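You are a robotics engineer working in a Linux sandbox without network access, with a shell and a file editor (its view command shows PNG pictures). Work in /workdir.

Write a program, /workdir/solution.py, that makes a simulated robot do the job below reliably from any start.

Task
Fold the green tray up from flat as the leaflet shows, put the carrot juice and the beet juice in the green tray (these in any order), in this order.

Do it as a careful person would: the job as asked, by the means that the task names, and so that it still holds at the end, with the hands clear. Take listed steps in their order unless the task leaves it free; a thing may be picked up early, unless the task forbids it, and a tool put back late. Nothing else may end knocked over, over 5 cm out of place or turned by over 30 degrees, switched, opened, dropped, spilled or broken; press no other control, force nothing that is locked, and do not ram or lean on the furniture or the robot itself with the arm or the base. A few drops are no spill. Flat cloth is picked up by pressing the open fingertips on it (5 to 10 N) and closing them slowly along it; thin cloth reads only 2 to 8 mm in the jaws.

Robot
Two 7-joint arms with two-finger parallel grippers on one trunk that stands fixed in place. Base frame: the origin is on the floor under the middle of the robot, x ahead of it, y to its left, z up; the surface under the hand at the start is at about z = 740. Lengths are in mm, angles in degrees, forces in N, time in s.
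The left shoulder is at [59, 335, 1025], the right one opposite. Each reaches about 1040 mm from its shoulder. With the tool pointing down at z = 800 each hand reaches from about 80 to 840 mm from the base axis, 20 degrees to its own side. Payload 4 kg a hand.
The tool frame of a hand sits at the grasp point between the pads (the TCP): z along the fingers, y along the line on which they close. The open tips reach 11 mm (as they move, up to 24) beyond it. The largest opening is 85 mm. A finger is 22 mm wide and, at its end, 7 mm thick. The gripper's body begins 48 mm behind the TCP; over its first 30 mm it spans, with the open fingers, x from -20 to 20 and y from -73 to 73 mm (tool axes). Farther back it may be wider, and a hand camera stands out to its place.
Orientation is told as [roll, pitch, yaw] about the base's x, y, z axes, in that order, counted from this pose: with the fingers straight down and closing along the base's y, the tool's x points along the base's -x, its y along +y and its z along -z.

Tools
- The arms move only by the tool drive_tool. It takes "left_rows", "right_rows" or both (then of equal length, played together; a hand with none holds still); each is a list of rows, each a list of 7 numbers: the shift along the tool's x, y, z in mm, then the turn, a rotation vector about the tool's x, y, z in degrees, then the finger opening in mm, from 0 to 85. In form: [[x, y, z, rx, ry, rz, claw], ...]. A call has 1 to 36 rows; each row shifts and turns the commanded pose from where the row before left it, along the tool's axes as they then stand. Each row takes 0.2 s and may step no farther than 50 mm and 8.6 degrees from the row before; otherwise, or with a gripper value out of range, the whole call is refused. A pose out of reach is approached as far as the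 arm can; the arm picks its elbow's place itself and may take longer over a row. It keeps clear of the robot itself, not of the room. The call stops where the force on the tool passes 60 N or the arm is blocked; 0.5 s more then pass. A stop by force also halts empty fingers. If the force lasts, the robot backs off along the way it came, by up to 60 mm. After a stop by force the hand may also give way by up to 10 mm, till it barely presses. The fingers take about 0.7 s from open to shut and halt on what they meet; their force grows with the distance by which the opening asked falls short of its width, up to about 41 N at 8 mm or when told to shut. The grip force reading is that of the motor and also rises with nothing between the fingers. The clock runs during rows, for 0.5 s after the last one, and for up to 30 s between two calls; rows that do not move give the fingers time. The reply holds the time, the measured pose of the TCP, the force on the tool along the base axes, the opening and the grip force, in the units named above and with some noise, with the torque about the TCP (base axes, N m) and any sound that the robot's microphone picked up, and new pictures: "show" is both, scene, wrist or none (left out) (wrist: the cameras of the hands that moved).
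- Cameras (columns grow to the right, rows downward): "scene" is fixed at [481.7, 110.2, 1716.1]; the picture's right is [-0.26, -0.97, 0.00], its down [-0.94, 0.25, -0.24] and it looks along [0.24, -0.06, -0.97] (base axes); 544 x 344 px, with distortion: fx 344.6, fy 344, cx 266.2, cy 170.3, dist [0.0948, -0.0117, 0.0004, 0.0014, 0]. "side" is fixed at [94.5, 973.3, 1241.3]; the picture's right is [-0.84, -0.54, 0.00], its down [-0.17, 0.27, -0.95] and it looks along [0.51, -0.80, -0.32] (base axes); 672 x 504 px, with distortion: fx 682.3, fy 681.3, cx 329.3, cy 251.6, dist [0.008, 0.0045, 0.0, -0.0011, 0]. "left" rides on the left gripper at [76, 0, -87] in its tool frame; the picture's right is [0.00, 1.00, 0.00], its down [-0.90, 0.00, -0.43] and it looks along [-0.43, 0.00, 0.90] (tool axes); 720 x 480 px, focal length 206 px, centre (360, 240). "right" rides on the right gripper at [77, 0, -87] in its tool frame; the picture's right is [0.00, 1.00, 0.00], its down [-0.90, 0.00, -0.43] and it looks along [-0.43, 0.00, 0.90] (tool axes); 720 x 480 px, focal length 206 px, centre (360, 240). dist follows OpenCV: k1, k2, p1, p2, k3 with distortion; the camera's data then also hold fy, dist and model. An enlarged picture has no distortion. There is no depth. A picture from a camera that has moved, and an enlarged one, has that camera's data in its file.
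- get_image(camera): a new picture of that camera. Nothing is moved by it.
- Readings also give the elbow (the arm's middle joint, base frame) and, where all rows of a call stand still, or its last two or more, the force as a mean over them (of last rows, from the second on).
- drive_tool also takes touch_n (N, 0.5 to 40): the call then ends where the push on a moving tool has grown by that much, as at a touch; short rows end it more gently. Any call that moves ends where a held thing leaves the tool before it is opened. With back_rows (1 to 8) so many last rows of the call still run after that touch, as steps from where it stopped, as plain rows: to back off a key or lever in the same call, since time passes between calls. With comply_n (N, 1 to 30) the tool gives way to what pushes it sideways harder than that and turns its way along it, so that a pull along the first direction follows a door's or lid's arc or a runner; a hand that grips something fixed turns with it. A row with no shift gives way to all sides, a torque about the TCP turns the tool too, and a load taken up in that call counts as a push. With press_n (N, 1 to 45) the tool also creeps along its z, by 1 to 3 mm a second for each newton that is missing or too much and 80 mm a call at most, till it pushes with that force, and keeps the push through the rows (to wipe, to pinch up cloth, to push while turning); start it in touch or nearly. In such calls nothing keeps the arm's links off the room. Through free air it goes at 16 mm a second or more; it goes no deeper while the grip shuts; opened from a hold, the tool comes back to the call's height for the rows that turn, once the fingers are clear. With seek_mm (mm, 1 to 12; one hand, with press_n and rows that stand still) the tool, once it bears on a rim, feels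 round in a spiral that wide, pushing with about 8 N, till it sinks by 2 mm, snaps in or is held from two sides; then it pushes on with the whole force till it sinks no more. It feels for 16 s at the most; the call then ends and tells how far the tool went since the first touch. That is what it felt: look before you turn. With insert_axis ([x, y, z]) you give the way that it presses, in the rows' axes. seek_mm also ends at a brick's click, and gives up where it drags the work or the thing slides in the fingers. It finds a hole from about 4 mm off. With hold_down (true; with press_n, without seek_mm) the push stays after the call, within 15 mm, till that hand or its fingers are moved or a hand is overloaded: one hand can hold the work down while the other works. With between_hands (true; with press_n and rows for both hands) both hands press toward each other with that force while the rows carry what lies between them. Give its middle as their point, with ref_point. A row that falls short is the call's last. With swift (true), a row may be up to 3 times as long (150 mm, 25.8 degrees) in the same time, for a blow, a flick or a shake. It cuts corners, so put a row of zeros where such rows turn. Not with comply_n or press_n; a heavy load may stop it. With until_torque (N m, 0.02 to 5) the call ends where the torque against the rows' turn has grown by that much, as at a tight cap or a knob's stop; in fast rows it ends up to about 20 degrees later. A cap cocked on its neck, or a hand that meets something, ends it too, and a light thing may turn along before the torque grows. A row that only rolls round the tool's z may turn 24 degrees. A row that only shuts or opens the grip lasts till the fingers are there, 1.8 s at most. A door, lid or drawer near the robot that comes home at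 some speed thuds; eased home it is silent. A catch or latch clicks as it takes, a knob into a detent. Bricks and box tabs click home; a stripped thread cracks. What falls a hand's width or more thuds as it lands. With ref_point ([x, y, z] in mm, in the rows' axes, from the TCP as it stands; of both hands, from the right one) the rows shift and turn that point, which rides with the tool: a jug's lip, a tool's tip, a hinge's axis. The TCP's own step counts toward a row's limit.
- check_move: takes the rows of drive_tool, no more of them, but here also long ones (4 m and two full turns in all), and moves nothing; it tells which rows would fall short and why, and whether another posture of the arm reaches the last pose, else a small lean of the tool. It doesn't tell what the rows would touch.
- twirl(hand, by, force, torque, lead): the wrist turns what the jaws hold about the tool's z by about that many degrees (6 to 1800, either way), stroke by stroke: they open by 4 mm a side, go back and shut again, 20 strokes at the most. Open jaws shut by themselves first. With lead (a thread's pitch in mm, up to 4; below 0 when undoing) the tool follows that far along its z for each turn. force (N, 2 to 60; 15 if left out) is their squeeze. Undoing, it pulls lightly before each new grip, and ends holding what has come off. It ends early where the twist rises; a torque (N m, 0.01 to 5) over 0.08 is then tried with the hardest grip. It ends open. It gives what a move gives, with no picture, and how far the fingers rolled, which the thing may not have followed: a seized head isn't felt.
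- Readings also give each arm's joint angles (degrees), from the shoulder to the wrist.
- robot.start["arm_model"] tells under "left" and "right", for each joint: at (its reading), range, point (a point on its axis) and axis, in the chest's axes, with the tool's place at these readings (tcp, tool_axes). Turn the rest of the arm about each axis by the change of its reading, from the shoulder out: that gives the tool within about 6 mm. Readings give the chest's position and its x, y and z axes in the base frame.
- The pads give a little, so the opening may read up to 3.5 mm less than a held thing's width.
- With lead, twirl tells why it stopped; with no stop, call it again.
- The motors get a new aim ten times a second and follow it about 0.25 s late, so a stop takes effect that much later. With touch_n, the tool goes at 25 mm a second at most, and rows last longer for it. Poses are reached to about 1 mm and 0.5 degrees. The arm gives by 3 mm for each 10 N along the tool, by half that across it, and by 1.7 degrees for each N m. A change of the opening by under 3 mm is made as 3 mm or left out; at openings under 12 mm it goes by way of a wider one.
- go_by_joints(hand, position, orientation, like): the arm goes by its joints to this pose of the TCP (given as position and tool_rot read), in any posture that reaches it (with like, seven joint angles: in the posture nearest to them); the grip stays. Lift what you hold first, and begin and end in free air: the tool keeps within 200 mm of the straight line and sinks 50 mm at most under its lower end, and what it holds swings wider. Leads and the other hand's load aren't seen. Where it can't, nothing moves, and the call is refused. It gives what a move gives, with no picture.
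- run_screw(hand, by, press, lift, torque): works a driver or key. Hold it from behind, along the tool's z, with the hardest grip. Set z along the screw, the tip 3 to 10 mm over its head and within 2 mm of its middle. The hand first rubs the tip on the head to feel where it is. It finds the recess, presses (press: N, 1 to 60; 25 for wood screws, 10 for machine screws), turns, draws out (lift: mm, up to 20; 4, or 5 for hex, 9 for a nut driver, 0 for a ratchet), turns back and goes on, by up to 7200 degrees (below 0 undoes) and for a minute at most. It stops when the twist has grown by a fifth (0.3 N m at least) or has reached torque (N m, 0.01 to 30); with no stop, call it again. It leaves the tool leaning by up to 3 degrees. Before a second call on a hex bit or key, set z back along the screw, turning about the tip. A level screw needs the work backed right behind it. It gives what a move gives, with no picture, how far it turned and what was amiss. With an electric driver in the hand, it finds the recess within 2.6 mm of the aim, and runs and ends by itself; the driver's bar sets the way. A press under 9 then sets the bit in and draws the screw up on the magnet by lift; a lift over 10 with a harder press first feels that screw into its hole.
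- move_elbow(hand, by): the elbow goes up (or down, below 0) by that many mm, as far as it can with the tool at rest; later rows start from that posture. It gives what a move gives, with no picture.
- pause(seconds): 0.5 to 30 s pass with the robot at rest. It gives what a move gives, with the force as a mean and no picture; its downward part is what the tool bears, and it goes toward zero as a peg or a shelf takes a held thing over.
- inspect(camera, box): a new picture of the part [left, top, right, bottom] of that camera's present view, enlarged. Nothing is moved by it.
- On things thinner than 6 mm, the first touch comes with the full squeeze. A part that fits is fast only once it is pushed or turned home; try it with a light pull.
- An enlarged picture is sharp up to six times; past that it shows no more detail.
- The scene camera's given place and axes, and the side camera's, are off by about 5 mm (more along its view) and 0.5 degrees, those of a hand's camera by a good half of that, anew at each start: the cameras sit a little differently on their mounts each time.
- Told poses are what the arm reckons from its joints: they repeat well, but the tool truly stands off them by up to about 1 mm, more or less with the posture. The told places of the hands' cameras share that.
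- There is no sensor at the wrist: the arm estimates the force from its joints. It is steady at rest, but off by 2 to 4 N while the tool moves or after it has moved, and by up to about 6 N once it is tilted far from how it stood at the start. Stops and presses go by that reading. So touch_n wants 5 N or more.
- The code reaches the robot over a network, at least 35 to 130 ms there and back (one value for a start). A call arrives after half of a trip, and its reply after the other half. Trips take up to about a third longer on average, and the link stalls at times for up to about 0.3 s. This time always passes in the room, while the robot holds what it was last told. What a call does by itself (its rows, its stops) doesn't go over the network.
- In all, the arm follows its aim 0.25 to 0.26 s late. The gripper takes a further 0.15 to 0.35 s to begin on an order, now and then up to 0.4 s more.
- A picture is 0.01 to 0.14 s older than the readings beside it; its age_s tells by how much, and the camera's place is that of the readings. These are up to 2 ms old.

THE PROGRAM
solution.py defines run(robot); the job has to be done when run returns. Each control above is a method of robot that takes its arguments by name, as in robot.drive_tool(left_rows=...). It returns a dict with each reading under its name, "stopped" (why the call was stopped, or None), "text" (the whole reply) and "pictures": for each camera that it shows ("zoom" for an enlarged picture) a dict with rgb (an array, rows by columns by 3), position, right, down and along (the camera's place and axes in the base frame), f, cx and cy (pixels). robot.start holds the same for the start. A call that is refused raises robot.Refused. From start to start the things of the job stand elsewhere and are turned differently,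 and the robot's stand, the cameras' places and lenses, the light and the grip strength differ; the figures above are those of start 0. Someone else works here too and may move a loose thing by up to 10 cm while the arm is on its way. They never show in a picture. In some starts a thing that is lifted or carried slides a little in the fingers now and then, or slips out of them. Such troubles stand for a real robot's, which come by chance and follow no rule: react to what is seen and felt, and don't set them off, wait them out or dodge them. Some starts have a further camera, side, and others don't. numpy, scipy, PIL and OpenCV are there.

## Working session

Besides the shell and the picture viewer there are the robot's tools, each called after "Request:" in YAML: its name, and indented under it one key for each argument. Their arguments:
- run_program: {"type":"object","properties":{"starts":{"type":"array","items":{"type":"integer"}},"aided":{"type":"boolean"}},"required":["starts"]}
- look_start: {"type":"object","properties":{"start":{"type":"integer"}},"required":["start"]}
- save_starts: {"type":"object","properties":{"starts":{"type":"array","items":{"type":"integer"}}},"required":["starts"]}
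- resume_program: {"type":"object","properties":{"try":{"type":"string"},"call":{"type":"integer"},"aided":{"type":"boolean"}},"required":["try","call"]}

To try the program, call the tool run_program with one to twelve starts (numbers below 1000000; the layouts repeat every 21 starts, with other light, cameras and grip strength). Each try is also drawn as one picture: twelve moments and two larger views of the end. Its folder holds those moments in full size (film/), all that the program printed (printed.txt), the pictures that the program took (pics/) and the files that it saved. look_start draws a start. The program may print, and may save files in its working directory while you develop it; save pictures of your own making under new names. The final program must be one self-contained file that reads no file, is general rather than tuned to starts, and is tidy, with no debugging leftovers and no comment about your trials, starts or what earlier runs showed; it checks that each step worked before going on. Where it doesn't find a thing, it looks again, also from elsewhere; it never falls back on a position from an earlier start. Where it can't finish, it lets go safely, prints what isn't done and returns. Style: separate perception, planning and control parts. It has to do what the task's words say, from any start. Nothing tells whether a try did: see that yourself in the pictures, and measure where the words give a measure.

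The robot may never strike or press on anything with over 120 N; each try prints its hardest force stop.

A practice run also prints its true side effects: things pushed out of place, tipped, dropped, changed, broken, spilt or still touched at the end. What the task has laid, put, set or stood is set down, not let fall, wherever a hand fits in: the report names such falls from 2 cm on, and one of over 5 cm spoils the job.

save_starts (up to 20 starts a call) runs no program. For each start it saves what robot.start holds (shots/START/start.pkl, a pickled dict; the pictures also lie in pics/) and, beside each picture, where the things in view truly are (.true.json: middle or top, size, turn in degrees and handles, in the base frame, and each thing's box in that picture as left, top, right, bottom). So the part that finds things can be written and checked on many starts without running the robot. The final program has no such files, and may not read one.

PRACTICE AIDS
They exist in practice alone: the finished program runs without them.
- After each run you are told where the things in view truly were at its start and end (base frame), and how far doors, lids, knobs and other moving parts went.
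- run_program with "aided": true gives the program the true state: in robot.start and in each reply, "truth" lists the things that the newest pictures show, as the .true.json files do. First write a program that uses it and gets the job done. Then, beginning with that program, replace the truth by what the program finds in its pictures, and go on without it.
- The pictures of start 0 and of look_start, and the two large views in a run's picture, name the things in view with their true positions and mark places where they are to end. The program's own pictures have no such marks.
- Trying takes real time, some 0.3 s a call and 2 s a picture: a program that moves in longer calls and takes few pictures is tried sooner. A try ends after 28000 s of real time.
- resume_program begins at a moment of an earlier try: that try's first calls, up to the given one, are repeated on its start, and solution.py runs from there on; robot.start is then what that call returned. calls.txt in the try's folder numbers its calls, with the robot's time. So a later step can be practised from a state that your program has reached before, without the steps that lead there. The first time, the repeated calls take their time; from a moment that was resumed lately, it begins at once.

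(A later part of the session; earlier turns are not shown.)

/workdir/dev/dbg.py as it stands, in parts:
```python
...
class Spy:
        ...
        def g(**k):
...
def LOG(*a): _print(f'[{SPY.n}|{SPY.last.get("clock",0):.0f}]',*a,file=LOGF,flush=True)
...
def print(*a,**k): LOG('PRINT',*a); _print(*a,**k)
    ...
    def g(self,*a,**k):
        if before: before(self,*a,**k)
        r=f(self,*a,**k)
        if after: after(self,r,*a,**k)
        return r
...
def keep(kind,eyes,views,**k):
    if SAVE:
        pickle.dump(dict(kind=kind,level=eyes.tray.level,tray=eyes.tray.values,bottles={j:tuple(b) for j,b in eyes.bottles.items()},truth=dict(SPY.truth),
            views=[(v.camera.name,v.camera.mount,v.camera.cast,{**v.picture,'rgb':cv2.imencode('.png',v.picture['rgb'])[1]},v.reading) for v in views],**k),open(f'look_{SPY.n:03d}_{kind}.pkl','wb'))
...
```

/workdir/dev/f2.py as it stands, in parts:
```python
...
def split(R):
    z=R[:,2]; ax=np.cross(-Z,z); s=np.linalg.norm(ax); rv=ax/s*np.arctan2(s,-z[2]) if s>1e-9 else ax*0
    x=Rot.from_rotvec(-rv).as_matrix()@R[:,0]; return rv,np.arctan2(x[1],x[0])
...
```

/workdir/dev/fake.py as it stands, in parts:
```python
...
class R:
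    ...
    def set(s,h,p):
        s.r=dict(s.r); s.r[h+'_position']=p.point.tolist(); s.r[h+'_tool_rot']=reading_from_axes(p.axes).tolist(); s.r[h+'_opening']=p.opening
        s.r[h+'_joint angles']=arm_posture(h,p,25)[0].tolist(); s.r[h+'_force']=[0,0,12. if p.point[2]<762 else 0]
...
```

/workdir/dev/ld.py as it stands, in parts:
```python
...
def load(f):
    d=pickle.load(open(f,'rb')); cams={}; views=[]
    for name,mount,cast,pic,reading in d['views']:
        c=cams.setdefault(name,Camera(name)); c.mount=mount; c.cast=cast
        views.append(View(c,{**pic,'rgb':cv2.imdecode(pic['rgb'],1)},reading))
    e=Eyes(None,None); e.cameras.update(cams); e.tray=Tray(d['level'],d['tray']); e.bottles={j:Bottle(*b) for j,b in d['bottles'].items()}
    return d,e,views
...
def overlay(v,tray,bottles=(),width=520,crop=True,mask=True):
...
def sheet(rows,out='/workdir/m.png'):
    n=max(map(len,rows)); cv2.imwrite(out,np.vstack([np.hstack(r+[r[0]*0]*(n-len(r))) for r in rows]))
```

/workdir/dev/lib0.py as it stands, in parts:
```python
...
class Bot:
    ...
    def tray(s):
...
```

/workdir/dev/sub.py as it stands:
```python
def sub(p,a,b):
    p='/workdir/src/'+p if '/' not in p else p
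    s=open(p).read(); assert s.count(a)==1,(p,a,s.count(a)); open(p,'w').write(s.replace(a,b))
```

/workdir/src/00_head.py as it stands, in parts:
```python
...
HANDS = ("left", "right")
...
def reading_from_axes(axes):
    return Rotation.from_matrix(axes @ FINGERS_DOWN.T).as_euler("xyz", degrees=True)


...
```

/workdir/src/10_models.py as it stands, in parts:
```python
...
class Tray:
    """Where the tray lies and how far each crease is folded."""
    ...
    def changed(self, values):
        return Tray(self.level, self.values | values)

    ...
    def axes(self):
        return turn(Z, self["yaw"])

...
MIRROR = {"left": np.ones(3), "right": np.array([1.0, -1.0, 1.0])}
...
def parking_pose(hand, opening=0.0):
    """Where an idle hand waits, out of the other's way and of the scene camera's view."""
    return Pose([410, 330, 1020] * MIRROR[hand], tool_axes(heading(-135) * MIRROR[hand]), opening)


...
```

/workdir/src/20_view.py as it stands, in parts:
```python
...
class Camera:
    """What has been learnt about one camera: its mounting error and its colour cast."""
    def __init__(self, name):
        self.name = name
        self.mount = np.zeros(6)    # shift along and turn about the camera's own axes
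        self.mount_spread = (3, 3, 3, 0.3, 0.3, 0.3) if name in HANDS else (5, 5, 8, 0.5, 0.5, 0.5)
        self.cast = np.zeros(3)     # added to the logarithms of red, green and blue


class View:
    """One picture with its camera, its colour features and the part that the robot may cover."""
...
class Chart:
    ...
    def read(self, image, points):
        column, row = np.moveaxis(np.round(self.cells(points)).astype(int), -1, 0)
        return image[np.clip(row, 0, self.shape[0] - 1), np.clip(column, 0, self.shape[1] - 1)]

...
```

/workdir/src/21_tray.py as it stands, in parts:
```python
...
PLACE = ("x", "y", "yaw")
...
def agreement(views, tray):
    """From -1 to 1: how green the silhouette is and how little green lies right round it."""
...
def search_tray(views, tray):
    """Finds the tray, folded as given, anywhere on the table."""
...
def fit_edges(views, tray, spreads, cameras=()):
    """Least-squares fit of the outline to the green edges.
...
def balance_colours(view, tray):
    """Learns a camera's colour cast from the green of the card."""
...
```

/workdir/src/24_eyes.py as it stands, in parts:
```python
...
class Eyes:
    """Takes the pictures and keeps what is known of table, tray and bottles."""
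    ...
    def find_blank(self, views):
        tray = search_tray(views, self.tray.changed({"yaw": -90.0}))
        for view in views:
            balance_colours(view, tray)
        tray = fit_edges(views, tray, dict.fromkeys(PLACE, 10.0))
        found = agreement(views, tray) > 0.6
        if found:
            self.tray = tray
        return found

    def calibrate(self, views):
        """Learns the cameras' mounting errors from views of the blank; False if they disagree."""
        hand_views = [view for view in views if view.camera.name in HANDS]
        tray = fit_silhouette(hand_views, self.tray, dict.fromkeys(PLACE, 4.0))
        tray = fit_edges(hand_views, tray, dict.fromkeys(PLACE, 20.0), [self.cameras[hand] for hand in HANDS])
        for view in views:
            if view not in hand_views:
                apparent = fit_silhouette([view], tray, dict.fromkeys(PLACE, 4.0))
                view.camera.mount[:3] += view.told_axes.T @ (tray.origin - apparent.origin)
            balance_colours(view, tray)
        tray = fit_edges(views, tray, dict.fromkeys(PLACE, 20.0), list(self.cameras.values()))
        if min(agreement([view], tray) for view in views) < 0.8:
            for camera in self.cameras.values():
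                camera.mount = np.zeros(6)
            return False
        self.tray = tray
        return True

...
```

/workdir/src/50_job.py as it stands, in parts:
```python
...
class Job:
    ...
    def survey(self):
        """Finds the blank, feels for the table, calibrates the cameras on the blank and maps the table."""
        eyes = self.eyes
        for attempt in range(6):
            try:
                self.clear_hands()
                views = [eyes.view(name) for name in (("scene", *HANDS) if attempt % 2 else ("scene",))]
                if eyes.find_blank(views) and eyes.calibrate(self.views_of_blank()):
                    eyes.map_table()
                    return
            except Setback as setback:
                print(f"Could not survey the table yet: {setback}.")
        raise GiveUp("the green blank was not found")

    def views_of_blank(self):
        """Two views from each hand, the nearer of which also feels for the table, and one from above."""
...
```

```bash
cd /workdir; cat dev/dbg.py; cat dev/build.sh; ls runs | tail -20; ls runs/037_start57 runs/037_start57/pics | head -80; cat runs/037_start57/log.txt | head -60
```

```text
# ======================================================================== development wrapper (not part of the final file)
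import pickle, time, traceback
np.set_printoptions(precision=1, suppress=True, linewidth=200)
class Spy:
    def __init__(s, robot):
        s._r=robot; s.start=robot.start; s.Refused=robot.Refused; s.n=0; s.truth={}; s.last=robot.start; s.pics=[]; s.note(robot.start)
    flip=None
    def note(s,r):
        for t in r.get('truth') or []:
            if t['name']=='green tray' and s.flip is None: s.flip=t['yaw']%360<180
        for t in r.get('truth') or []:
            n=t['name']
            if s.flip: n=' '.join({'left':'right','right':'left','front':'back','back':'front'}.get(w,w) for w in n.split())
            s.truth[n]=t
    def __getattr__(s, name):
        f=getattr(s._r,name)
        def g(**k):
            try: r=f(**k)
            except s.Refused as e: LOG('REFUSED',name,str(e)[:200]); raise
            s.n+=1; s.last=r if 'clock' in r else s.last
            s.note(r)
            for l in r['text'].split('\n'):
                if 'out of reach' in l or any(w in l.lower() for w in('click','sound','thud','crack','heard','microphone')): LOG('  TEXT',l[:170])
            if r['stopped'] and 'as much as was asked' not in r['stopped']: LOG('  STOP',r['stopped'][:90])
            return r
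        return g
SPY=None
LOGF=None
def LOG(*a): _print(f'[{SPY.n}|{SPY.last.get("clock",0):.0f}]',*a,file=LOGF,flush=True)
import builtins; _print=builtins.print
def print(*a,**k): LOG('PRINT',*a); _print(*a,**k)
NAMES={('wall',-1):'front wall',('wall',1):'back wall'}
for su,e in((-1,'left'),(1,'right')):
    NAMES.update({('ear',su,-1):e+' front ear',('ear',su,1):e+' back ear',('outer',su):e+' outer wall',('top',su):e+' wall top',('inner',su):e+' inner wall'})
short=lambda n:''.join(w[0] for w in n.split()).upper()
SHOWN={}
def state(eyes):
    T=SPY.truth; t=eyes.tray; out=f'{t.place}'
    g=T.get('green tray')
    if g: out+=f' err{t.place-[*g["centre"][:2],(g["yaw"]+180)%180-180]}'
    for k,n in NAMES.items():
        tr=T.get('green tray '+n,{}).get('now'); cur=(t[k],tr or 0)
        if max(abs(a-b) for a,b in zip(cur,SHOWN.get(k,(0,0))))>3.5:
            SHOWN[k]=cur; out+=f' {short(n)}={t[k]:.0f}'+(f'/{tr:.0f}' if tr is not None else '')
    return out
def wrap(cls,name,before=None,after=None):
    f=getattr(cls,name)
    def g(self,*a,**k):
        if before: before(self,*a,**k)
        r=f(self,*a,**k)
        if after: after(self,r,*a,**k)
        return r
    setattr(cls,name,g)
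DATA=[]
def keep(kind,eyes,views,**k):
    if SAVE:
        pickle.dump(dict(kind=kind,level=eyes.tray.level,tray=eyes.tray.values,bottles={j:tuple(b) for j,b in eyes.bottles.items()},truth=dict(SPY.truth),
            views=[(v.camera.name,v.camera.mount,v.camera.cast,{**v.picture,'rgb':cv2.imencode('.png',v.picture['rgb'])[1]},v.reading) for v in views],**k),open(f'look_{SPY.n:03d}_{kind}.pkl','wb'))
SAVE=True
wrap(View,'__init__',after=lambda s,r,c,p,reading:setattr(s,'reading',{k:v for k,v in reading.items() if k.startswith(HANDS)}))
wrap(Eyes,'calibrate',before=lambda s,v:keep('cal',s,v),after=lambda s,r,v:LOG('calibrate',r,f'level {s.tray.level:.1f}',[round(agreement([x],s.tray),2) for x in v],state(s)))
wrap(Eyes,'track_tray',before=lambda s,v,o=():keep('tray',s,v,outcomes=o),after=lambda s,r,v,o=():(o or not r or agreement(v,s.tray)<.85 or VERBOSE) and LOG(' tray',f'{agreement(v,s.tray):.2f}',state(s)))
VERBOSE=False
wrap(Eyes,'map_table',after=lambda s,r:pickle.dump((s.table.things,s.table.edges),open('table.pkl','wb')))
SEENB={}
def bots(s,r,v,but=None):
    for j in JUICES:
        b=s.bottles.get(j); t=SPY.truth.get(j+' juice')
        if b is None: LOG(' bottle',j,'unknown'); continue
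        e=b.middle[:2]-t['centre'][:2] if t else np.zeros(2)
        if j not in SEENB or np.linalg.norm(SEENB[j]-b.middle)>8 or np.linalg.norm(e)>8:
            SEENB[j]=b.middle; LOG(' bottle',j,j in r,b.middle,'' if b.upright else 'LYING',f'like {likeness([BottleView(x,j) for x in v],b):.2f}',*([e,t['tilt']] if t else []))
wrap(Eyes,'track_bottles',before=lambda s,v,but=None:JOB.steps or keep('bottle',s,v),after=bots)
wrap(Job,'slide',before=lambda s,p,g:LOG('slide',s.eyes.tray.place,'->',p,g.hand),after=lambda s,r,p,g:LOG(' slid',state(s.eyes)))
FORCES=[]; NOW=''
def wb(s,step,st,a):
    global NOW; NOW=step.name; FORCES.clear(); LOG(step.name,st.hand[0],st.axes[:2,0].round().astype(int),f'try {a}' if a else '',f'm{choose_stance(step,s.site())[1]:.0f}')
wrap(Job,'work',before=wb,after=lambda s,r,step,st,a:FORCE and LOG('  F',' '.join(FORCES)))
FORCE=False
wrap(Arms,'follow',after=lambda s,r,h,p,pace=45,*a,**k:pace<20 and FORCES.append(f'{np.hypot(*s.reading[h+"_force"][:2]):.0f},{s.reading[h+"_force"][2]:.0f}'))
wrap(Job,'pick_up',before=lambda s,j,g:LOG('pick',j,g),after=lambda s,r,j,g:LOG(' grip',s.arms.pose(g.hand).opening,s.arms.reading[g.hand+'_grasp_force']))
wrap(Job,'move_bottle',after=lambda s,r,j,g:LOG(' placed',s.eyes.tray.local(s.eyes.bottles[j].foot)))
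def inhand(s,r,j,g):
    v=s.eyes.view(g.hand); keep('held',s.eyes,[v,s.eyes.close_up()],juice=j,grasp=tuple(g)); t=SPY.truth.get(j+' juice'); p=s.arms.pose(g.hand)
    if t: LOG(' held',np.array(t['centre'])-(p.point-(GRIP_HEIGHT-66)*Z),t['tilt'],p.opening)
wrap(Job,'bring_over_tray',after=inhand)
wrap(Arms,'feel',after=lambda s,r,h,p,f:JOB.steps or LOG(' feel',r,f'{s.pose(h).point[2]-p.point[2]-8:.1f}',s.reading[h+'_force']))
def jinit(s,r,robot):
    global JOB; JOB=s
wrap(Job,'__init__',after=jinit)
RESUME=None; EDIT=None
_survey=Job.survey
def survey(s):
    if not RESUME: return _survey(s)
    d=pickle.load(open('/workdir/runs/'+RESUME[0],'rb')); e=s.eyes
    import glob
    for f in sorted(glob.glob('/workdir/runs/'+RESUME[0].split('/')[0]+'/look_*_tray.pkl'))[:7]+['/workdir/runs/'+RESUME[0]]:
        for name,mount,cast,pic,reading in pickle.load(open(f,'rb'))['views']: e.cameras[name].mount=mount; e.cameras[name].cast=cast
    e.tray=Tray(d['level'],d['tray']); s.arms.level=d['level']; e.bottles={j:Bottle(*b) for j,b in d['bottles'].items()}
    v=e.view('scene'); e.table=Table(v,e.tray); e.table.things&=e.table.chart.lay(v,v.covered)==0; e.table.leave_out(e.bottles.values())
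    tf='/workdir/runs/'+RESUME[0].split('/')[0]+'/table.pkl'
    import os
    if os.path.exists(tf): e.table.things,e.table.edges=pickle.load(open(tf,'rb')); e.table.leave_out([])
    pickle.dump((e.table.things,e.table.edges),open('table.pkl','wb'))
    s.steps=s.steps[RESUME[1]:]; s.settled=True
    if s.steps:
        for h in HANDS:
            if s.arms.upward_force(h)>10:
                g=next(s.steps[0].stances()).holder
                if g.hand==h and s.arms.pose(h).gap(e.tray.to_base(g.pose))[1]<5: s.holder=g; s.arms.aim[h]=s.arms.pressing[h]=s.arms.aim[h].shifted(-s.arms.upward_force(h)/3*Z).opened(g.pose.opening)
    s.look([h for h in HANDS if s.arms.pose(h).point[0]>430],d.get('outcomes',()))
    if EDIT: EDIT(s)
Job.survey=survey
TRACE=()
def trace(s,r,h,p,pace=45,*a,**k):
    if pace<30 and JOB.steps and any(w in NOW for w in TRACE):
        t=SPY.truth; t0=dict(SHOWN2); out=''
        for k_,n in NAMES.items():
            v=t.get('green tray '+n,{}).get('now')
            if v is not None and abs(v-SHOWN2.get(n,0))>1: SHOWN2[n]=v; out+=f' {short(n)}={v:.0f}'
        q=s.pose(h); LOG('   ',JOB.eyes.tray.local(q.point+q.axes[:,2]*finger_reach(q.opening)).round().astype(int),f'op{q.opening:.0f} g{s.reading[h+"_grasp_force"]:.0f} F',(JOB.eyes.tray.axes.T@s.reading[h+'_force']).round().astype(int),*([s.reading[other_hand(h)+'_force']] if BOTH else []),out)
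SHOWN2={}; BOTH=False
def peek(s,r,h,p,pace=45,*a,**k):
    if pace<30 and JOB.steps and any(w in NOW for w in TRACE): SPY.get_image(camera=h)
wrap(Arms,'follow',after=peek); wrap(Arms,'follow',after=trace)
FINE=0; STOP_AFTER=None
_follow=Arms.follow
def fine(s,h,p,pace=45.,swing=8.,laden=False,**k):
    if FINE and pace<20 and JOB.steps and any(w in NOW for w in TRACE):
        st=in_steps(s.aim[h],p,pace,swing)
        for i in range(0,len(st),FINE): _follow(s,h,st[i:i+FINE],pace,swing,laden,**k)
    else: _follow(s,h,p,pace,swing,laden,**k)
Arms.follow=fine
NWORK=[0]
def wa(s,r,step,st,a):
    NWORK[0]+=1
    if STOP_AFTER and NWORK[0]>=STOP_AFTER: raise SystemExit
wrap(Job,'work',after=wa)
_run=run
def run(robot):
    global SPY,LOGF
    SPY=Spy(robot); t=time.time(); LOGF=open('log.txt','w')
    try: _run(SPY)
    except SystemExit: pass
    except Exception: print(traceback.format_exc())
    if 'truth' in robot.start:
        SPY.get_image(camera='scene'); SHOWN.clear()
    LOG('end',state(JOB.eyes),f'real {time.time()-t:.0f}s cpu {time.process_time():.0f}s')
#!/bin/bash
# build.sh [final] : concatenates src (and the development wrapper) into solution.py
cd /workdir
python3 - "$@" <<'P'
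import glob,sys
s='\n'.join(open(f).read() for f in sorted(glob.glob('src/*.py')))
if sys.argv[1:2]!=['final']: s+=open('dev/dbg.py').read()+'\n'+'\n'.join(sys.argv[1:])+'\n'
open('solution.py','w').write(s); compile(s,'solution.py','exec')
P
033_start2
034_start2
035_start21
035_start25
035_start30
035_start33
035_start37
035_start40
037_start43
037_start45
037_start46
037_start47
037_start48
037_start49
037_start52
037_start53
037_start55
037_start56
037_start57
037_start59
runs/037_start57:
calls.txt
film
film.png
log.txt
pics
printed.txt
solution.py

runs/037_start57/pics:
000_left.json
000_left.png
000_right.json
000_right.png
000_scene.json
000_scene.png
000_side.json
000_side.png
005_scene.json
005_scene.png
009_left.json
009_left.png
013_left.json
013_left.png
020_right.json
020_right.png
024_right.json
024_right.png
028_scene.json
028_scene.png
029_left.json
029_left.png
030_right.json
030_right.png
034_left.json
034_left.png
038_left.json
038_left.png
045_right.json
045_right.png
049_right.json
049_right.png
053_scene.json
053_scene.png
057_left.json
057_left.png
061_left.json
061_left.png
068_right.json
068_right.png
072_right.json
072_right.png
076_scene.json
076_scene.png
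077_left.json
077_left.png
078_right.json
078_right.png
082_left.json
082_left.png
086_left.json
086_left.png
092_right.json
092_right.png
096_right.json
096_right.png
099_scene.json
099_scene.png
102_left.json
102_left.png
106_left.json
106_left.png
112_right.json
112_right.png
115_right.json
115_right.png
119_scene.json
119_scene.png
120_left.json
120_left.png
[18|34] PRINT Could not survey the table yet: the blank is not where it was.
[37|68] PRINT Could not survey the table yet: the blank is not where it was.
[54|100] PRINT Could not survey the table yet: the blank is not where it was.
[73|134] PRINT Could not survey the table yet: the blank is not where it was.
[90|167] PRINT Could not survey the table yet: the blank is not where it was.
[109|200] PRINT Could not survey the table yet: the blank is not where it was.
[109|200] PRINT Stopped: the green blank was not found.
[111|205] PRINT Not done: raise the near wall; raise the far wall; turn in the near right ear; turn in the far right ear; turn in the near left ear; turn in the far left ear; square the near wall; square the far wall; raise the left end; lock the left end; square the near wall; square the far wall; raise the right end; lock the right end; put the carrot juice in the tray; put the beet juice in the tray.
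[112|205] end [670.  -53.4 -99.2] err[ 3.   0.6 -0.2] real 218s cpu 5s
```

```bash
cd /workdir; cat dev/mont.py; python3 - <<'P'
import cv2, numpy as np
d='runs/037_start57/pics/'
ims=[cv2.imread(d+n) for n in ('009_left.png','013_left.png','020_right.png','024_right.png')]
cv2.imwrite('m.png',np.vstack([np.hstack(ims[:2]),np.hstack(ims[2:])]))
P
```

```text
import sys,glob
from PIL import Image,ImageDraw
# mont.py out cols width files...
out=sys.argv[1]; cols=int(sys.argv[2]); w=int(sys.argv[3]); fs=sys.argv[4:]
ims=[Image.open(f).convert('RGB') for f in fs]
ims=[i.resize((w,int(i.height*w/i.width)),Image.LANCZOS) for i in ims]
h=max(i.height for i in ims); rows=(len(ims)+cols-1)//cols
M=Image.new('RGB',(w*cols,h*rows))
for k,(i,f) in enumerate(zip(ims,fs)):
    ImageDraw.Draw(i).text((3,3),f.split('/')[-1],fill=(255,255,0)); M.paste(i,((k%cols)*w,(k//cols)*h))
M.save(out)
```

View /workdir/m.png

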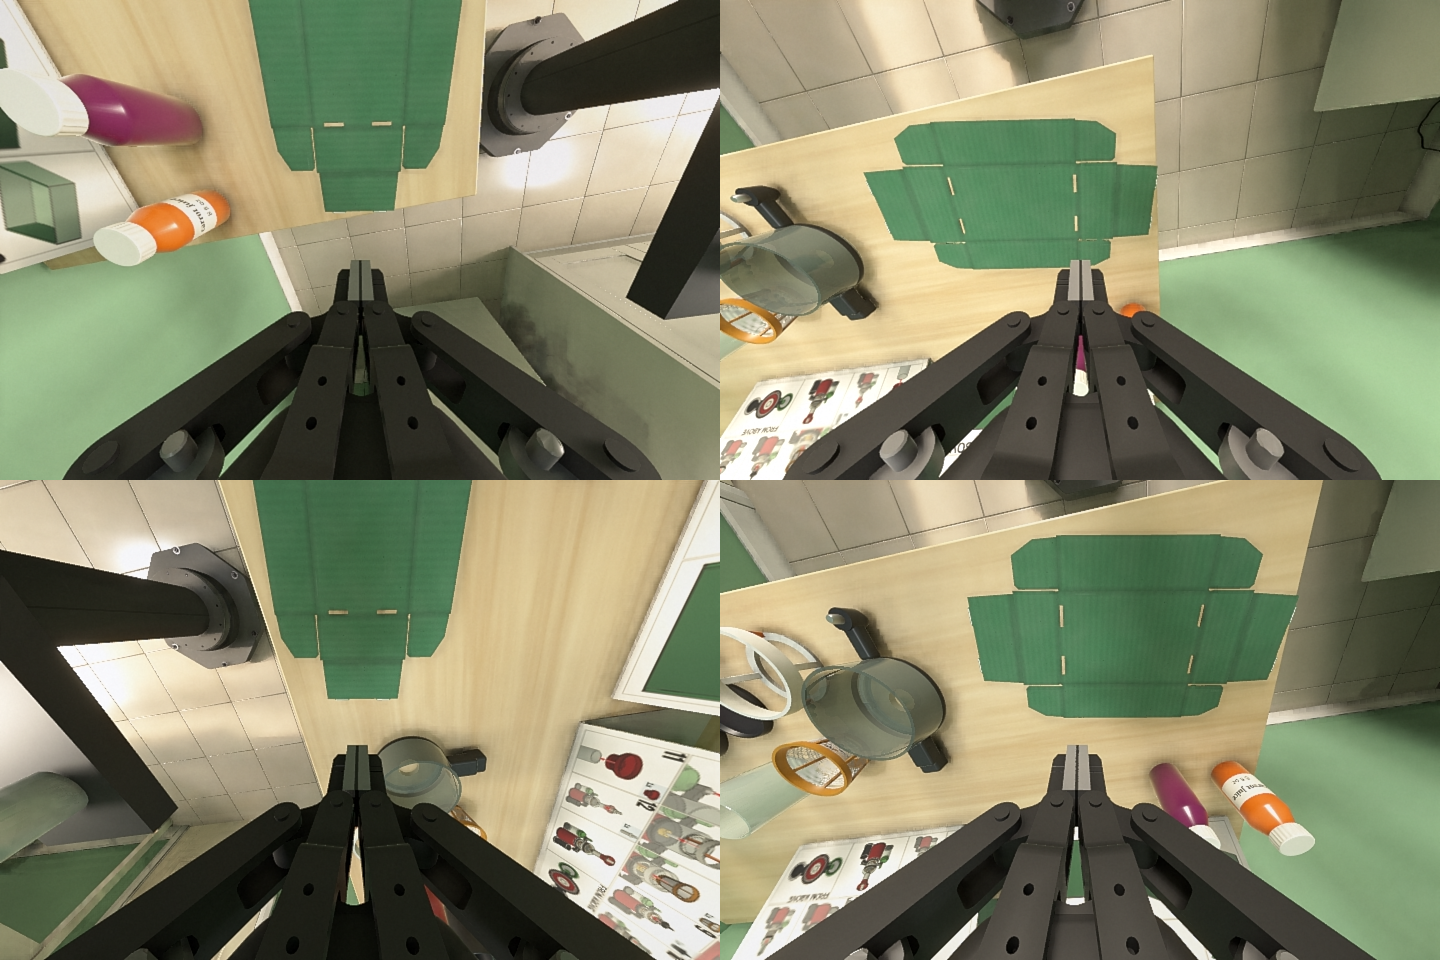

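```bash
cd /workdir; cat runs/037_start57/pics/024_right.json; sed -n 1,40p runs/037_start57/calls.txt | cut -c1-150; cat dev/oc.py
```

```text
{"position": [632.0, -113.8, 1036.8], "right": [0.1746, 0.9847, 0.0015], "down": [0.8911, -0.1587, 0.425], "along": [0.4188, -0.0729, -0.9051], "f": 206.3, "cx": 360.0, "cy": 240.0, "age_s": 0.047}1 3.0 s go_by_joints
2 4.0 s drive_tool
3 6.0 s drive_tool
4 6.0 s get_image
5 10.2 s go_by_joints
6 11.7 s drive_tool
7 11.7 s get_image
8 16.7 s go_by_joints
9 17.7 s drive_tool
10 17.8 s get_image
11 21.9 s go_by_joints
12 22.9 s drive_tool
13 26.6 s go_by_joints
14 28.0 s drive_tool
15 28.1 s get_image
16 33.5 s go_by_joints
17 34.5 s drive_tool
18 34.5 s get_image
19 39.0 s go_by_joints
20 39.9 s drive_tool
21 40.0 s get_image
22 40.1 s get_image
23 40.1 s get_image
24 44.5 s go_by_joints
25 45.5 s drive_tool
26 45.5 s get_image
27 50.5 s go_by_joints
28 51.5 s drive_tool
29 51.5 s get_image
30 55.7 s go_by_joints
31 56.7 s drive_tool
32 60.2 s go_by_joints
33 61.1 s drive_tool
34 61.2 s get_image
35 66.6 s go_by_joints
36 67.5 s drive_tool
37 67.6 s get_image
38 72.0 s go_by_joints
39 73.0 s drive_tool
40 73.0 s get_image
exec(open('/workdir/dev/ld.py').read())
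rows=[]
for f in sys.argv[1:]:
    d,e,views=load(f); ok=e.track_tray(views,d.get('outcomes',())); g=d['truth']['green tray']; true=np.array([*g['centre'][:2],(g['yaw']+180)%180-180])
    tt=truth_tray(d,e.tray).changed(dict(zip(PLACE,true)))
    print(f[-22:],ok,[round(float(agreement([v],e.tray)),2) for v in views],[round(float(agreement([v],tt)),2) for v in views],tt['wall',-1],tt['wall',1])
    r=[]
    for v in views[-2:]:
        r.append(overlay(v,tt,e.bottles.values(),width=400))
        v.picture={**v.picture,'rgb':np.dstack([(-v.card).clip(0)*200,v.card.clip(0)*200,v.hidden*120]).astype(np.uint8)}
        r.append(overlay(v,e.tray,width=400))
    rows.append(r)
sheet(rows)
```

```bash
cd /workdir; cat dev/ld.py; cat > dev/t57.py <<'P'
exec(open('/workdir/dev/ld.py').read())
import json
from PIL import Image
def pic(path):
    j=json.load(open(path+'.json')); p={k:(np.array(v) if isinstance(v,list) else v) for k,v in j.items()}; p['rgb']=np.array(Image.open(path+'.png').convert('RGB')); return p
def reading_for(p,hand):
    ax=np.column_stack([p['right'],p['down'],p['along']]); cam=np.array([[0,1,0],[-.9,0,-.43],[-.43,0,.9]]).T
    T=Rotation.from_matrix(ax@cam.T).as_matrix(); pt=p['position']-T@[76,0,-87]
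    r={}
    for h in HANDS:
        q=parking_pose(h); r[h+'_position']=q.point; r[h+'_tool_rot']=reading_from_axes(q.axes); r[h+'_opening']=0; r[h+'_elbow']=np.array([200,400,1400])*MIRROR[h]
    r[hand+'_position']=pt; r[hand+'_tool_rot']=reading_from_axes(T); return r
p=pic('runs/037_start57/pics/024_right'); v=View(Camera('right'),p,reading_for(p,'right'))
t0=Tray(740,dict(x=670,y=-53.4,yaw=-99.2))
t=search_tray([v],t0.changed({'yaw':-90.})); print(t.place,agreement([v],t),agreement([v],t0))
v.picture={**v.picture,'rgb':np.dstack([(-v.card).clip(0)*200,v.card.clip(0)*200,v.hidden*120]).astype(np.uint8)}
sheet([[overlay(v,t,width=720)]])
P
python3 dev/t57.py
```

```text
import pickle,json,glob,time,sys
exec(''.join(open(f).read() for f in sorted(glob.glob('/workdir/src/*.py'))))
np.set_printoptions(precision=1,suppress=True,linewidth=200)
NAMES={('wall',-1):'front wall',('wall',1):'back wall'}
for su,e in((-1,'left'),(1,'right')):
    NAMES.update({('ear',su,-1):e+' front ear',('ear',su,1):e+' back ear',('outer',su):e+' outer wall',('top',su):e+' wall top',('inner',su):e+' inner wall'})
def load(f):
    d=pickle.load(open(f,'rb')); cams={}; views=[]
    for name,mount,cast,pic,reading in d['views']:
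        c=cams.setdefault(name,Camera(name)); c.mount=mount; c.cast=cast
        views.append(View(c,{**pic,'rgb':cv2.imdecode(pic['rgb'],1)},reading))
    e=Eyes(None,None); e.cameras.update(cams); e.tray=Tray(d['level'],d['tray']); e.bottles={j:Bottle(*b) for j,b in d['bottles'].items()}
    return d,e,views
def truth_tray(d,tray):
    return tray.changed({k:d['truth']['green tray '+n]['now'] for k,n in NAMES.items() if 'green tray '+n in d['truth']})
def overlay(v,tray,bottles=(),width=520,crop=True,mask=True):
    im=v.picture['rgb'][...,::-1].copy()
    pts=v.pixels(np.vstack(tray.outlines())); H,W=v.shape
    lo,hi=(np.clip(pts.min(0)-30,0,[W-50,H-50]),np.clip(pts.max(0)+30,50,[W,H])) if crop else (np.zeros(2),np.array([W,H]))
    c=(lo+hi)/2; half=max((hi-lo)[0],(hi-lo)[1]*1.5)/2; k=width/2/half; size=(width,width*2//3)
    M=np.array([[k,0,width/2-c[0]*k],[0,k,size[1]/2-c[1]*k]]); im=cv2.warpAffine(im,M,size,flags=cv2.INTER_CUBIC)
    tf=lambda p:fixed_point(p*k+M[:,2])
    if mask:
        for cnt in cv2.findContours(v.hidden.astype(np.uint8),cv2.RETR_LIST,cv2.CHAIN_APPROX_SIMPLE)[0]: cv2.polylines(im,[tf(cnt[:,0].astype(float))],True,(0,0,255),1,shift=4)
        for o in tray.outlines(): cv2.polylines(im,[tf(v.pixels(o))],True,(0,255,255),1,cv2.LINE_AA,shift=4)
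        for b in bottles:
            for p in b.surfaces().values(): cv2.polylines(im,[cv2.convexHull(tf(v.pixels(p)))],True,(255,255,0),1,cv2.LINE_AA,shift=4)
    return im
def sheet(rows,out='/workdir/m.png'):
    n=max(map(len,rows)); cv2.imwrite(out,np.vstack([np.hstack(r+[r[0]*0]*(n-len(r))) for r in rows]))
[ 664.  -48. -100.] 0.31946254 -0.49085128
```

View /workdir/m.png

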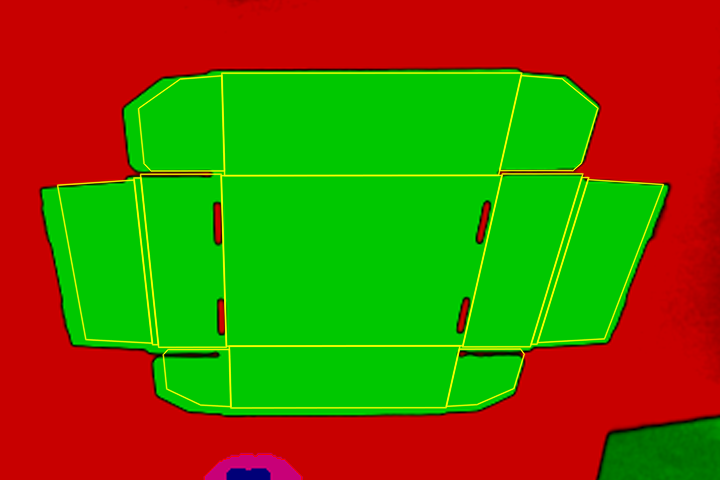

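```bash
cd /workdir; cat >> dev/t57.py <<'P'
for f in sorted(glob.glob('runs/03[57]_*/look_*_cal.pkl')):
    d,e,views=load(f)
    for c in e.cameras.values(): c.mount=np.zeros(6)
    hv=[v for v in views if v.camera.name in HANDS]
    a0=[]
    for v in hv[1::2]:
        e2=Eyes(None,None); e2.tray=Tray(740.,e.tray.values); t=search_tray([v],e2.tray); t=fit_edges([v],t,dict.fromkeys(PLACE,10.)); a0.append(round(float(agreement([v],t)),2))
    ok=e.calibrate(views)
    print(f[5:17],ok,a0,'L',e.cameras['left'].mount,'R',e.cameras['right'].mount,'S',e.cameras['scene'].mount, round(d['level'],1))
P
python3 dev/t57.py; grep -i "green tray" runs/037_start57/printed.txt | head -3
```

```text
[ 664.  -48. -100.] 0.31946254 -0.49085128
035_start21/ True [0.86, 0.98] L [ 0.1 -0.9  1.7 -0.1 -0.2  0.1] R [-0.9  0.8  5.8 -0.2 -0.2 -0. ] S [-1.6  0.8 17.7 -0.3 -0.4  0.4] 740.2
035_start25/ True [0.36, 0.97] L [ 0.1 -1.6  9.6 -0.2  0.3 -0.2] R [ 0.6 -0.7 -0.6 -0.   0.  -0.2] S [-0.3 -0.9  9.6  0.3 -0.2  0.1] 739.8
035_start30/ True [0.97, 0.96] L [ 0.3  1.  -1.4 -0.   0.2  0.1] R [-1.6  0.7  0.5 -0.2  0.  -0.1] S [-3.4 -0.5 18.4 -0.2 -0.3  0.2] 740.1
035_start33/ True [0.96, 0.96] L [-2.1 -0.1  5.4 -0.2 -0.1 -0.1] R [ 0.2  1.6  0.4 -0.2 -0.1 -0.1] S [ 2.3 -1.7  7.1  0.1  0.4  0.4] 739.8
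035_start37/ True [0.98, 0.9] L [ 2.2 -1.2  1.7 -0.1  0.2  0.2] R [ 0.2 -0.8 -8.1  0.1  0.  -0.2] S [-0.1  1.3 -3.5 -0.2  0.1  0. ] 740.2
035_start40/ True [0.98, 0.97] L [-0.8 -2.5 -1.   0.1 -0.1  0.1] R [ 0.9 -2.4 -1.9  0.1 -0.1  0.1] S [-2.5  1.7 14.  -0.3 -0.4 -0.4] 740.7
037_start43/ True [0.96, 0.97] L [-1.1  0.6 -2.3  0.   0.1 -0.1] R [-0.  -1.4  0.3  0.1 -0.1 -0. ] S [-1.6 -2.2  2.9  0.3 -0.3 -0.6] 740.4
037_start45/ True [0.97, 0.95] L [-0.   2.4 -2.4 -0.  -0.1  0. ] R [-2.3 -0.7  0.  -0.2 -0.1 -0.2] S [-0.8  0.6  4.  -0.1 -0.4 -0.1] 740.2
037_start46/ True [0.97, 0.98] L [ 2.2 -0.6  1.7  0.1 -0.1  0.2] R [-0.3  0.9  4.3 -0.1 -0.   0.1] S [-0.7  0.5  5.5  0.  -0.2 -0.5] 740.2
037_start47/ True [0.86, 0.97] L [-0.5 -0.2  1.2 -0.1  0.  -0.1] R [ 0.2 -1.1 -3.4  0.   0.1 -0.1] S [ 2.1  0.3 18.4 -0.1  0.7  0.3] 739.8
037_start48/ True [0.89, 0.98] L [ 1.7 -2.2  0.3  0.2  0.2  0.1] R [ 1.2  1.8 -4.9 -0.2  0.1 -0.2] S [ 1.1 -2.   3.4  0.4  0.3  0. ] 740.3
037_start49/ True [0.97, 0.97] L [-1.9  1.5  0.6 -0.1  0.1 -0.2] R [-1.9 -2.4 -2.3  0.1  0.  -0.2] S [ 0.  -0.7  8.2  0.1 -0.  -0.4] 740.5
037_start52/ True [0.95, 0.96] L [ 1.8 -2.7 -0.6  0.1 -0.1 -0. ] R [ 0.9 -1.4 -2.3 -0.1 -0.1  0.3] S [-0.7 -1.5  6.2  0.3 -0.1  0.2] 740.3
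037_start53/ True [0.95, 0.93] L [ 0.9  1.4 -3.9 -0.1 -0.1  0.3] R [-2.6 -1.3 -2.5 -0.  -0.1 -0.1] S [-4.4  2.6  5.1 -0.5 -0.3  0.2] 739.4
037_start55/ True [0.98, 0.98] L [-1.1 -0.7  1.7 -0.1  0.1 -0. ] R [ 1.8 -1.6 -0.4  0.   0.   0.1] S [ 2.2  2.1 -0.2 -0.4  0.3 -0.5] 740.7
037_start56/ True [0.97, 0.94] L [ 0.2 -0.4 -1.  -0.  -0.2 -0.2] R [-2.2  0.  -3.3 -0.1 -0.  -0.1] S [-0.5  0.3  8.9 -0.2 -0.3  0.2] 740.1
037_start59/ True [0.98, 0.98] L [ 2.3  0.1  1.3 -0.1 -0.   0. ] R [ 1.5 -1.   1.9  0.  -0.2 -0. ] S [ 2.6 -0.1  7.3  0.1  0.5  0.7] 740.1
```

```bash
cd /workdir; cat dev/sub.py; python3 - <<'P'
exec(open('/workdir/dev/sub.py').read())
sub('20_view.py','(3, 3, 3, 0.3, 0.3, 0.3) if name in HANDS else (5, 5, 8, 0.5, 0.5, 0.5)','(3, 3, 6, 0.3, 0.3, 0.3) if name in HANDS else (5, 5, 12, 0.5, 0.5, 0.5)')
sub('24_eyes.py','''        tray = search_tray(views, self.tray.changed({"yaw": -90.0}))
        for view in views:
            balance_colours(view, tray)
        tray = fit_edges(views, tray, dict.fromkeys(PLACE, 10.0))
        found = agreement(views, tray) > 0.6
        if found:
            self.tray = tray
        return found
''','''        """Searches for the flat blank in views of different cameras, whose mounts are not yet known."""
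        tray = search_tray(views, self.tray.changed({"yaw": -90.0}))
        for view in views:
            balance_colours(view, tray)
        for _ in range(2):
            tray = fit_edges(views, tray, dict.fromkeys(PLACE, 10.0), [view.camera for view in views])
        found = agreement(views, tray) > 0.6
        self.forget_mounts()
        if found:
            self.tray = tray
        return found

    def forget_mounts(self):
        for camera in self.cameras.values():
            camera.mount = np.zeros(6)
''')
sub('24_eyes.py','''            for camera in self.cameras.values():
                camera.mount = np.zeros(6)
            return False
''','''            self.forget_mounts()
            return False
''')
sub('24_eyes.py','''        tray = fit_edges(hand_views, tray, dict.fromkeys(PLACE, 20.0), [self.cameras[hand] for hand in HANDS])
''','''        for _ in range(2):
            tray = fit_edges(hand_views, tray, dict.fromkeys(PLACE, 20.0), [self.cameras[hand] for hand in HANDS])
''')
P
python3 - <<'P'
s=open('/workdir/dev/t57.py').read().split("p=pic('runs")[0]
s+='''
e=Eyes(None,None); e.tray=Tray(740,dict(x=670,y=-53.4,yaw=-99.2)); vs=[]
for n in ('009_left','013_left','020_right','024_right'):
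    p=pic('runs/037_start57/pics/'+n); vs.append(View(e.cameras[n[4:]],p,reading_for(p,n[4:])))
print(e.find_blank(vs[-1:]),e.tray.place)
p=pic('runs/037_start57/pics/005_scene'); r=dict(reading_for(pic('runs/037_start57/pics/009_left'),'left')); q=parking_pose('left'); r['left_position']=q.point
vs.append(View(e.cameras['scene'],p,r))
print(e.calibrate(vs),e.tray.place,[c.mount for c in e.cameras.values()],[agreement([v],e.tray) for v in vs])
for f in sorted(glob.glob('runs/03[57]_*/look_*_cal.pkl')):
    d,e,views=load(f); e.forget_mounts(); g=d['truth']['green tray']; true=np.array([*g['centre'][:2],(g['yaw']+180)%180-180])
    hv=[v for v in views if v.camera.name in HANDS]; out=[]
    for v in (hv[1],hv[3],views[-1]): out+=[e.find_blank([v]),e.tray.place-true]
    ok=e.calibrate(views)
    print(f[5:17],*out,'|',ok,e.tray.place-true,round(float(min(agreement([v],e.tray) for v in views)),2))
'''
open('/workdir/dev/t57.py','w').write(s)
P
python3 dev/t57.py
```

```text
def sub(p,a,b):
    p='/workdir/src/'+p if '/' not in p else p
    s=open(p).read(); assert s.count(a)==1,(p,a,s.count(a)); open(p,'w').write(s.replace(a,b))
True [667.9 -55.8 -99.8]
True [667.  -54.  -99.5] [array([ 1.4, -0.6, -4.7,  0.1,  0.2, -0.5]), array([-0.5,  0.4,  4.6, -0. ,  0.1,  0.1]), array([ 0.6, -2. , 11. ,  0.1,  0.1, -0.2])] [np.float32(0.9762014), np.float32(0.9728971), np.float32(0.9800338), np.float32(0.97541535), np.float32(0.96475536)]
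035_start21/ True [-3.8  1.  -0.3] True [-0.7  2.2 -0.1] True [-3.6 -3.5 -0.1] | True [-1.   0.9 -0.3] 0.97
035_start25/ True [ 0.6 -1.8 -0.5] True [ 3.  -1.5 -0.4] True [-2.3 -4.3 -0.2] | True [ 0.7 -1.1 -0.2] 0.96
035_start30/ True [-1.   0.5 -0.5] True [-0.5 -1.1 -0.5] True [ 7.4 -8.1 -0.4] | True [-0.  -0.9 -0.5] 0.97
035_start33/ True [-3.1  0.7 -0.3] True [-0.6 -1.3 -0.4] True [ 3.8 -9.6  0.3] | True [ 0.1  0.7 -0.2] 0.95
035_start37/ True [ 1.7 -3.1 -0.2] True [ 2.4  0.9 -0.6] True [ 2.6  4.  -0.3] | True [-0.8 -0.  -0.3] 0.96
035_start40/ True [ 2.6  1.7 -0.1] True [ 2.3 -1.4  0. ] True [ 7.2 -6.3 -0.6] | True [-0.9 -0.1 -0.2] 0.97
037_start43/ True [-0.8  1.7 -0.5] True [ 2.   1.  -0.3] True [-1.7 -8.9 -1. ] | True [-0.1  0.5 -0.3] 0.97
037_start45/ True [-0.2  1.2 -0.4] True [-3.  -0.6 -0.2] True [-3.1 -6.2 -0.5] | True [-0.7 -0.7 -0.3] 0.97
037_start46/ True [ 2.9 -0.9 -0. ] True [ 0.3 -3.4 -0.1] True [ 2.3 -3.9 -0.8] | True [ 1.2 -0.7 -0.2] 0.97
037_start47/ True [ 2.6 -3.1  0.2] True [2.3 1.1 0.2] True [-1.3  9.1  0.8] | True [ 1.5 -0.2  0.3] 0.9
037_start48/ True [-1.6 -2.6  0.1] True [ 2.5 -3.8  0.4] True [-8.2  4.2  0.5] | True [-0.3 -0.5  0.4] 0.89
037_start49/ True [-2.3  2.3 -0.7] True [ 4.   2.8 -0.7] True [-2.8 -1.1 -0.9] | True [ 0.3  0.5 -0.5] 0.97
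037_start52/ True [ 2.4 -0.3  0.1] True [ 0.6 -1.9  0.5] True [-6.5 -5.4  0.3] | True [-1.4 -1.3  0.1] 0.96
037_start53/ True [ 1.9  3.  -0.3] True [-0.2  0.3  0.2] True [13.5 -3.5 -0. ] | True [ 0.1  0.2 -0.2] 0.97
037_start55/ True [-1.4  1.   0.2] True [ 2.  -2.1  0.4] True [ 3.1  9.4 -0.2] | True [-1.1 -0.5  0.3] 0.97
037_start56/ True [-1.2 -0.1 -0.1] True [-0.6  0.2  0. ] True [-0.4 -3.5  0.2] | True [-0.5 -1.3  0.1] 0.97
037_start59/ True [-1.3 -2.2 -0.2] True [ 0.2 -0.9 -0.2] True [ 4.  -9.1  0.5] | True [-0.6  0.1 -0.2] 0.98
```

```bash
cd /workdir; python3 - <<'P'
exec(open('/workdir/dev/sub.py').read())
sub('24_eyes.py','def calibrate(self, views):','def calibrate(self, views, least_agreement):')
sub('24_eyes.py','for view in views) < 0.8:','for view in views) < least_agreement:')
sub('50_job.py','eyes.calibrate(self.views_of_blank())','eyes.calibrate(self.views_of_blank(), 0.8 - 0.07 * attempt)')
sub('/workdir/dev/dbg.py',"before=lambda s,v:keep('cal',s,v),after=lambda s,r,v:LOG","before=lambda s,v,l:keep('cal',s,v),after=lambda s,r,v,l:LOG")
P
cat runs/037_start45/log.txt | cut -c1-170; ls runs/037_start45; cat dev/rs.py
```

```text
[24|58] calibrate True level 740.2 [np.float32(0.98), np.float32(0.97), np.float32(0.98), np.float32(0.97), np.float32(0.98)] [622.3  98.3 -85.3] err[-0.7 -0.7 -0.3]
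[25|58]  bottle carrot True [793.  193.5 806.2]  like 0.65 [-1.  -0.5] 0
[25|58]  bottle beet True [859.   26.8 806.2]  like 0.70 [-1.  -0.2] 0
[25|58] slide [622.3  98.3 -85.3] -> [598.3  50.3 -90.3] left
[38|78]  slid [600.8  52.5 -89.5] err[-0.2 -0.5 -0.5]
[38|78] slide [600.8  52.5 -89.5] -> [588.8  28.5 -94.5] left
[50|91]  slid [592.3  31.1 -93. ] err[-0.7 -0.9 -0. ]
[50|91] raise the near wall r [ 0 -1]  m7
[77|138]  tray 0.97 [593.  30. -93.] err[-1. -1. -0.]
[77|138] raise the near wall r [ 0 -1] try 1 m6
[94|170]  tray 0.97 [593.2  29.6 -93.1] err[-0.8 -1.4 -0.1]
[94|170] raise the near wall r [ 0 -1] try 2 m6
[111|202]  tray 0.96 [593.5  29.4 -93.1] err[-0.5 -0.6 -0.1]
[111|202] raise the near wall r [ 0 -1] try 3 m6
[128|234]  tray 0.97 [593.6  29.5 -93.1] err[-0.4 -0.5 -0.1]
[128|234] raise the near wall r [ 0 -1] try 4 m6
[145|267]  tray 0.97 [593.9  29.3 -93.2] err[-1.1 -0.7 -0.2]
[145|267] raise the near wall r [ 0 -1] try 5 m6
[162|298]  tray 0.97 [593.9  29.2 -93.2] err[-1.1 -0.8 -0.2]
[162|298] PRINT Stopped: it was not possible to raise the near wall.
[167|310] PRINT Not done: raise the near wall; raise the far wall; turn in the near right ear; turn in the far right ear; turn in the near left ear; turn in the far left 
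[168|310] end [593.9  29.2 -93.2] err[ 0.9 -1.8 -0.2] real 448s cpu 7s
calls.txt
film
film.png
log.txt
look_024_cal.pkl
look_030_tray.pkl
look_038_tray.pkl
look_042_tray.pkl
look_050_tray.pkl
look_054_tray.pkl
look_061_tray.pkl
look_077_tray.pkl
look_094_tray.pkl
look_111_tray.pkl
look_128_tray.pkl
look_145_tray.pkl
look_162_tray.pkl
pics
printed.txt
solution.py
table.pkl
import sys,re
# rs.py run look -> the call to resume at
run,n=sys.argv[1],int(sys.argv[2])
L=[l.split() for l in open(f'/workdir/runs/{run}/calls.txt') if l[0].isdigit()]
first=int(L[0][0]); 
import glob
log=open(f'/workdir/runs/{run}/log.txt').read().strip().split('\n')[-1]
total=int(re.match(r'\[(\d+)',log)[1]); off=int(L[-1][0])-total
k=n+off
d={int(l[0]):l[-1] for l in L}
while d[k] in('inspect','get_image'): k-=1
print('resume at',k)
```

View /workdir/runs/037_start45/film.png

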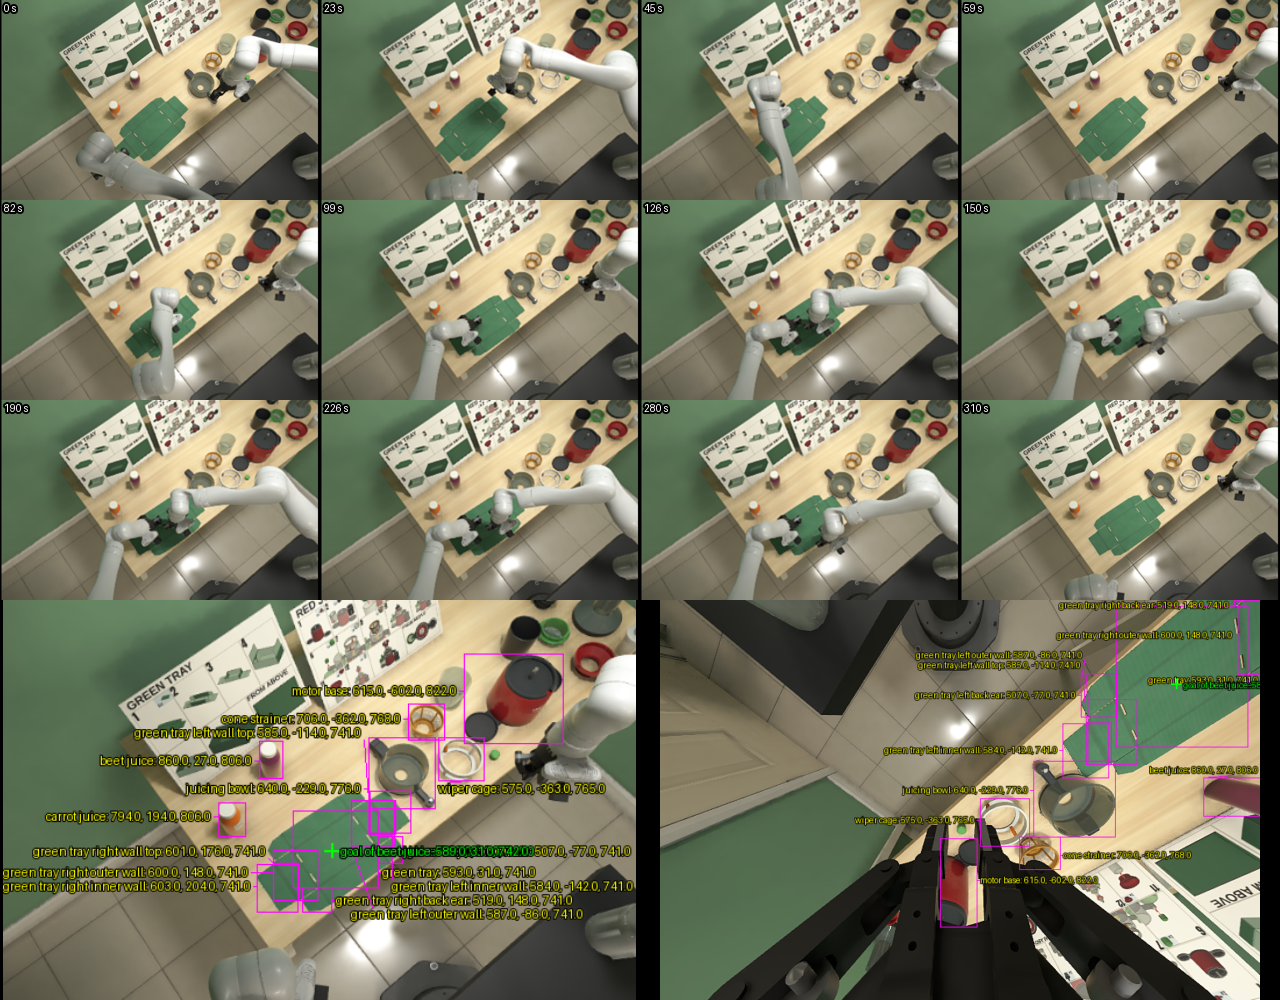

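```bash
cd /workdir; python3 - <<'P'
exec(open('/workdir/dev/ld.py').read())
things,edges=pickle.load(open('runs/037_start45/table.pkl','rb')); print(edges)
d,e,views=load('runs/037_start45/look_077_tray.pkl')
t=e.tray
for v in (-107.2,-113,-124):
    p=t.origin+t.axes@[24,v,0]; print(v,[round(o-p@n,1) for n,o in edges])
sheet([[overlay(v,t,width=640,mask=False) for v in views[-1:]]+[overlay(views[0],t,width=640,mask=False)]])
P
python3 dev/rs.py 037_start45 61; dev/build.sh "RESUME=('037_start45/look_061_tray.pkl',0)" "TRACE=('near wall',)" "STOP_AFTER=1" "FINE=3"
```

```text
[(array([-1.,  0.,  0.]), np.float64(-441.307579278188)), (array([0., 1., 0.]), np.float64(381.6413631345452))]
-107.2 [np.float64(42.7), np.float64(361.4)]
-113 [np.float64(36.9), np.float64(361.2)]
-124 [np.float64(25.9), np.float64(360.8)]
resume at 59
```

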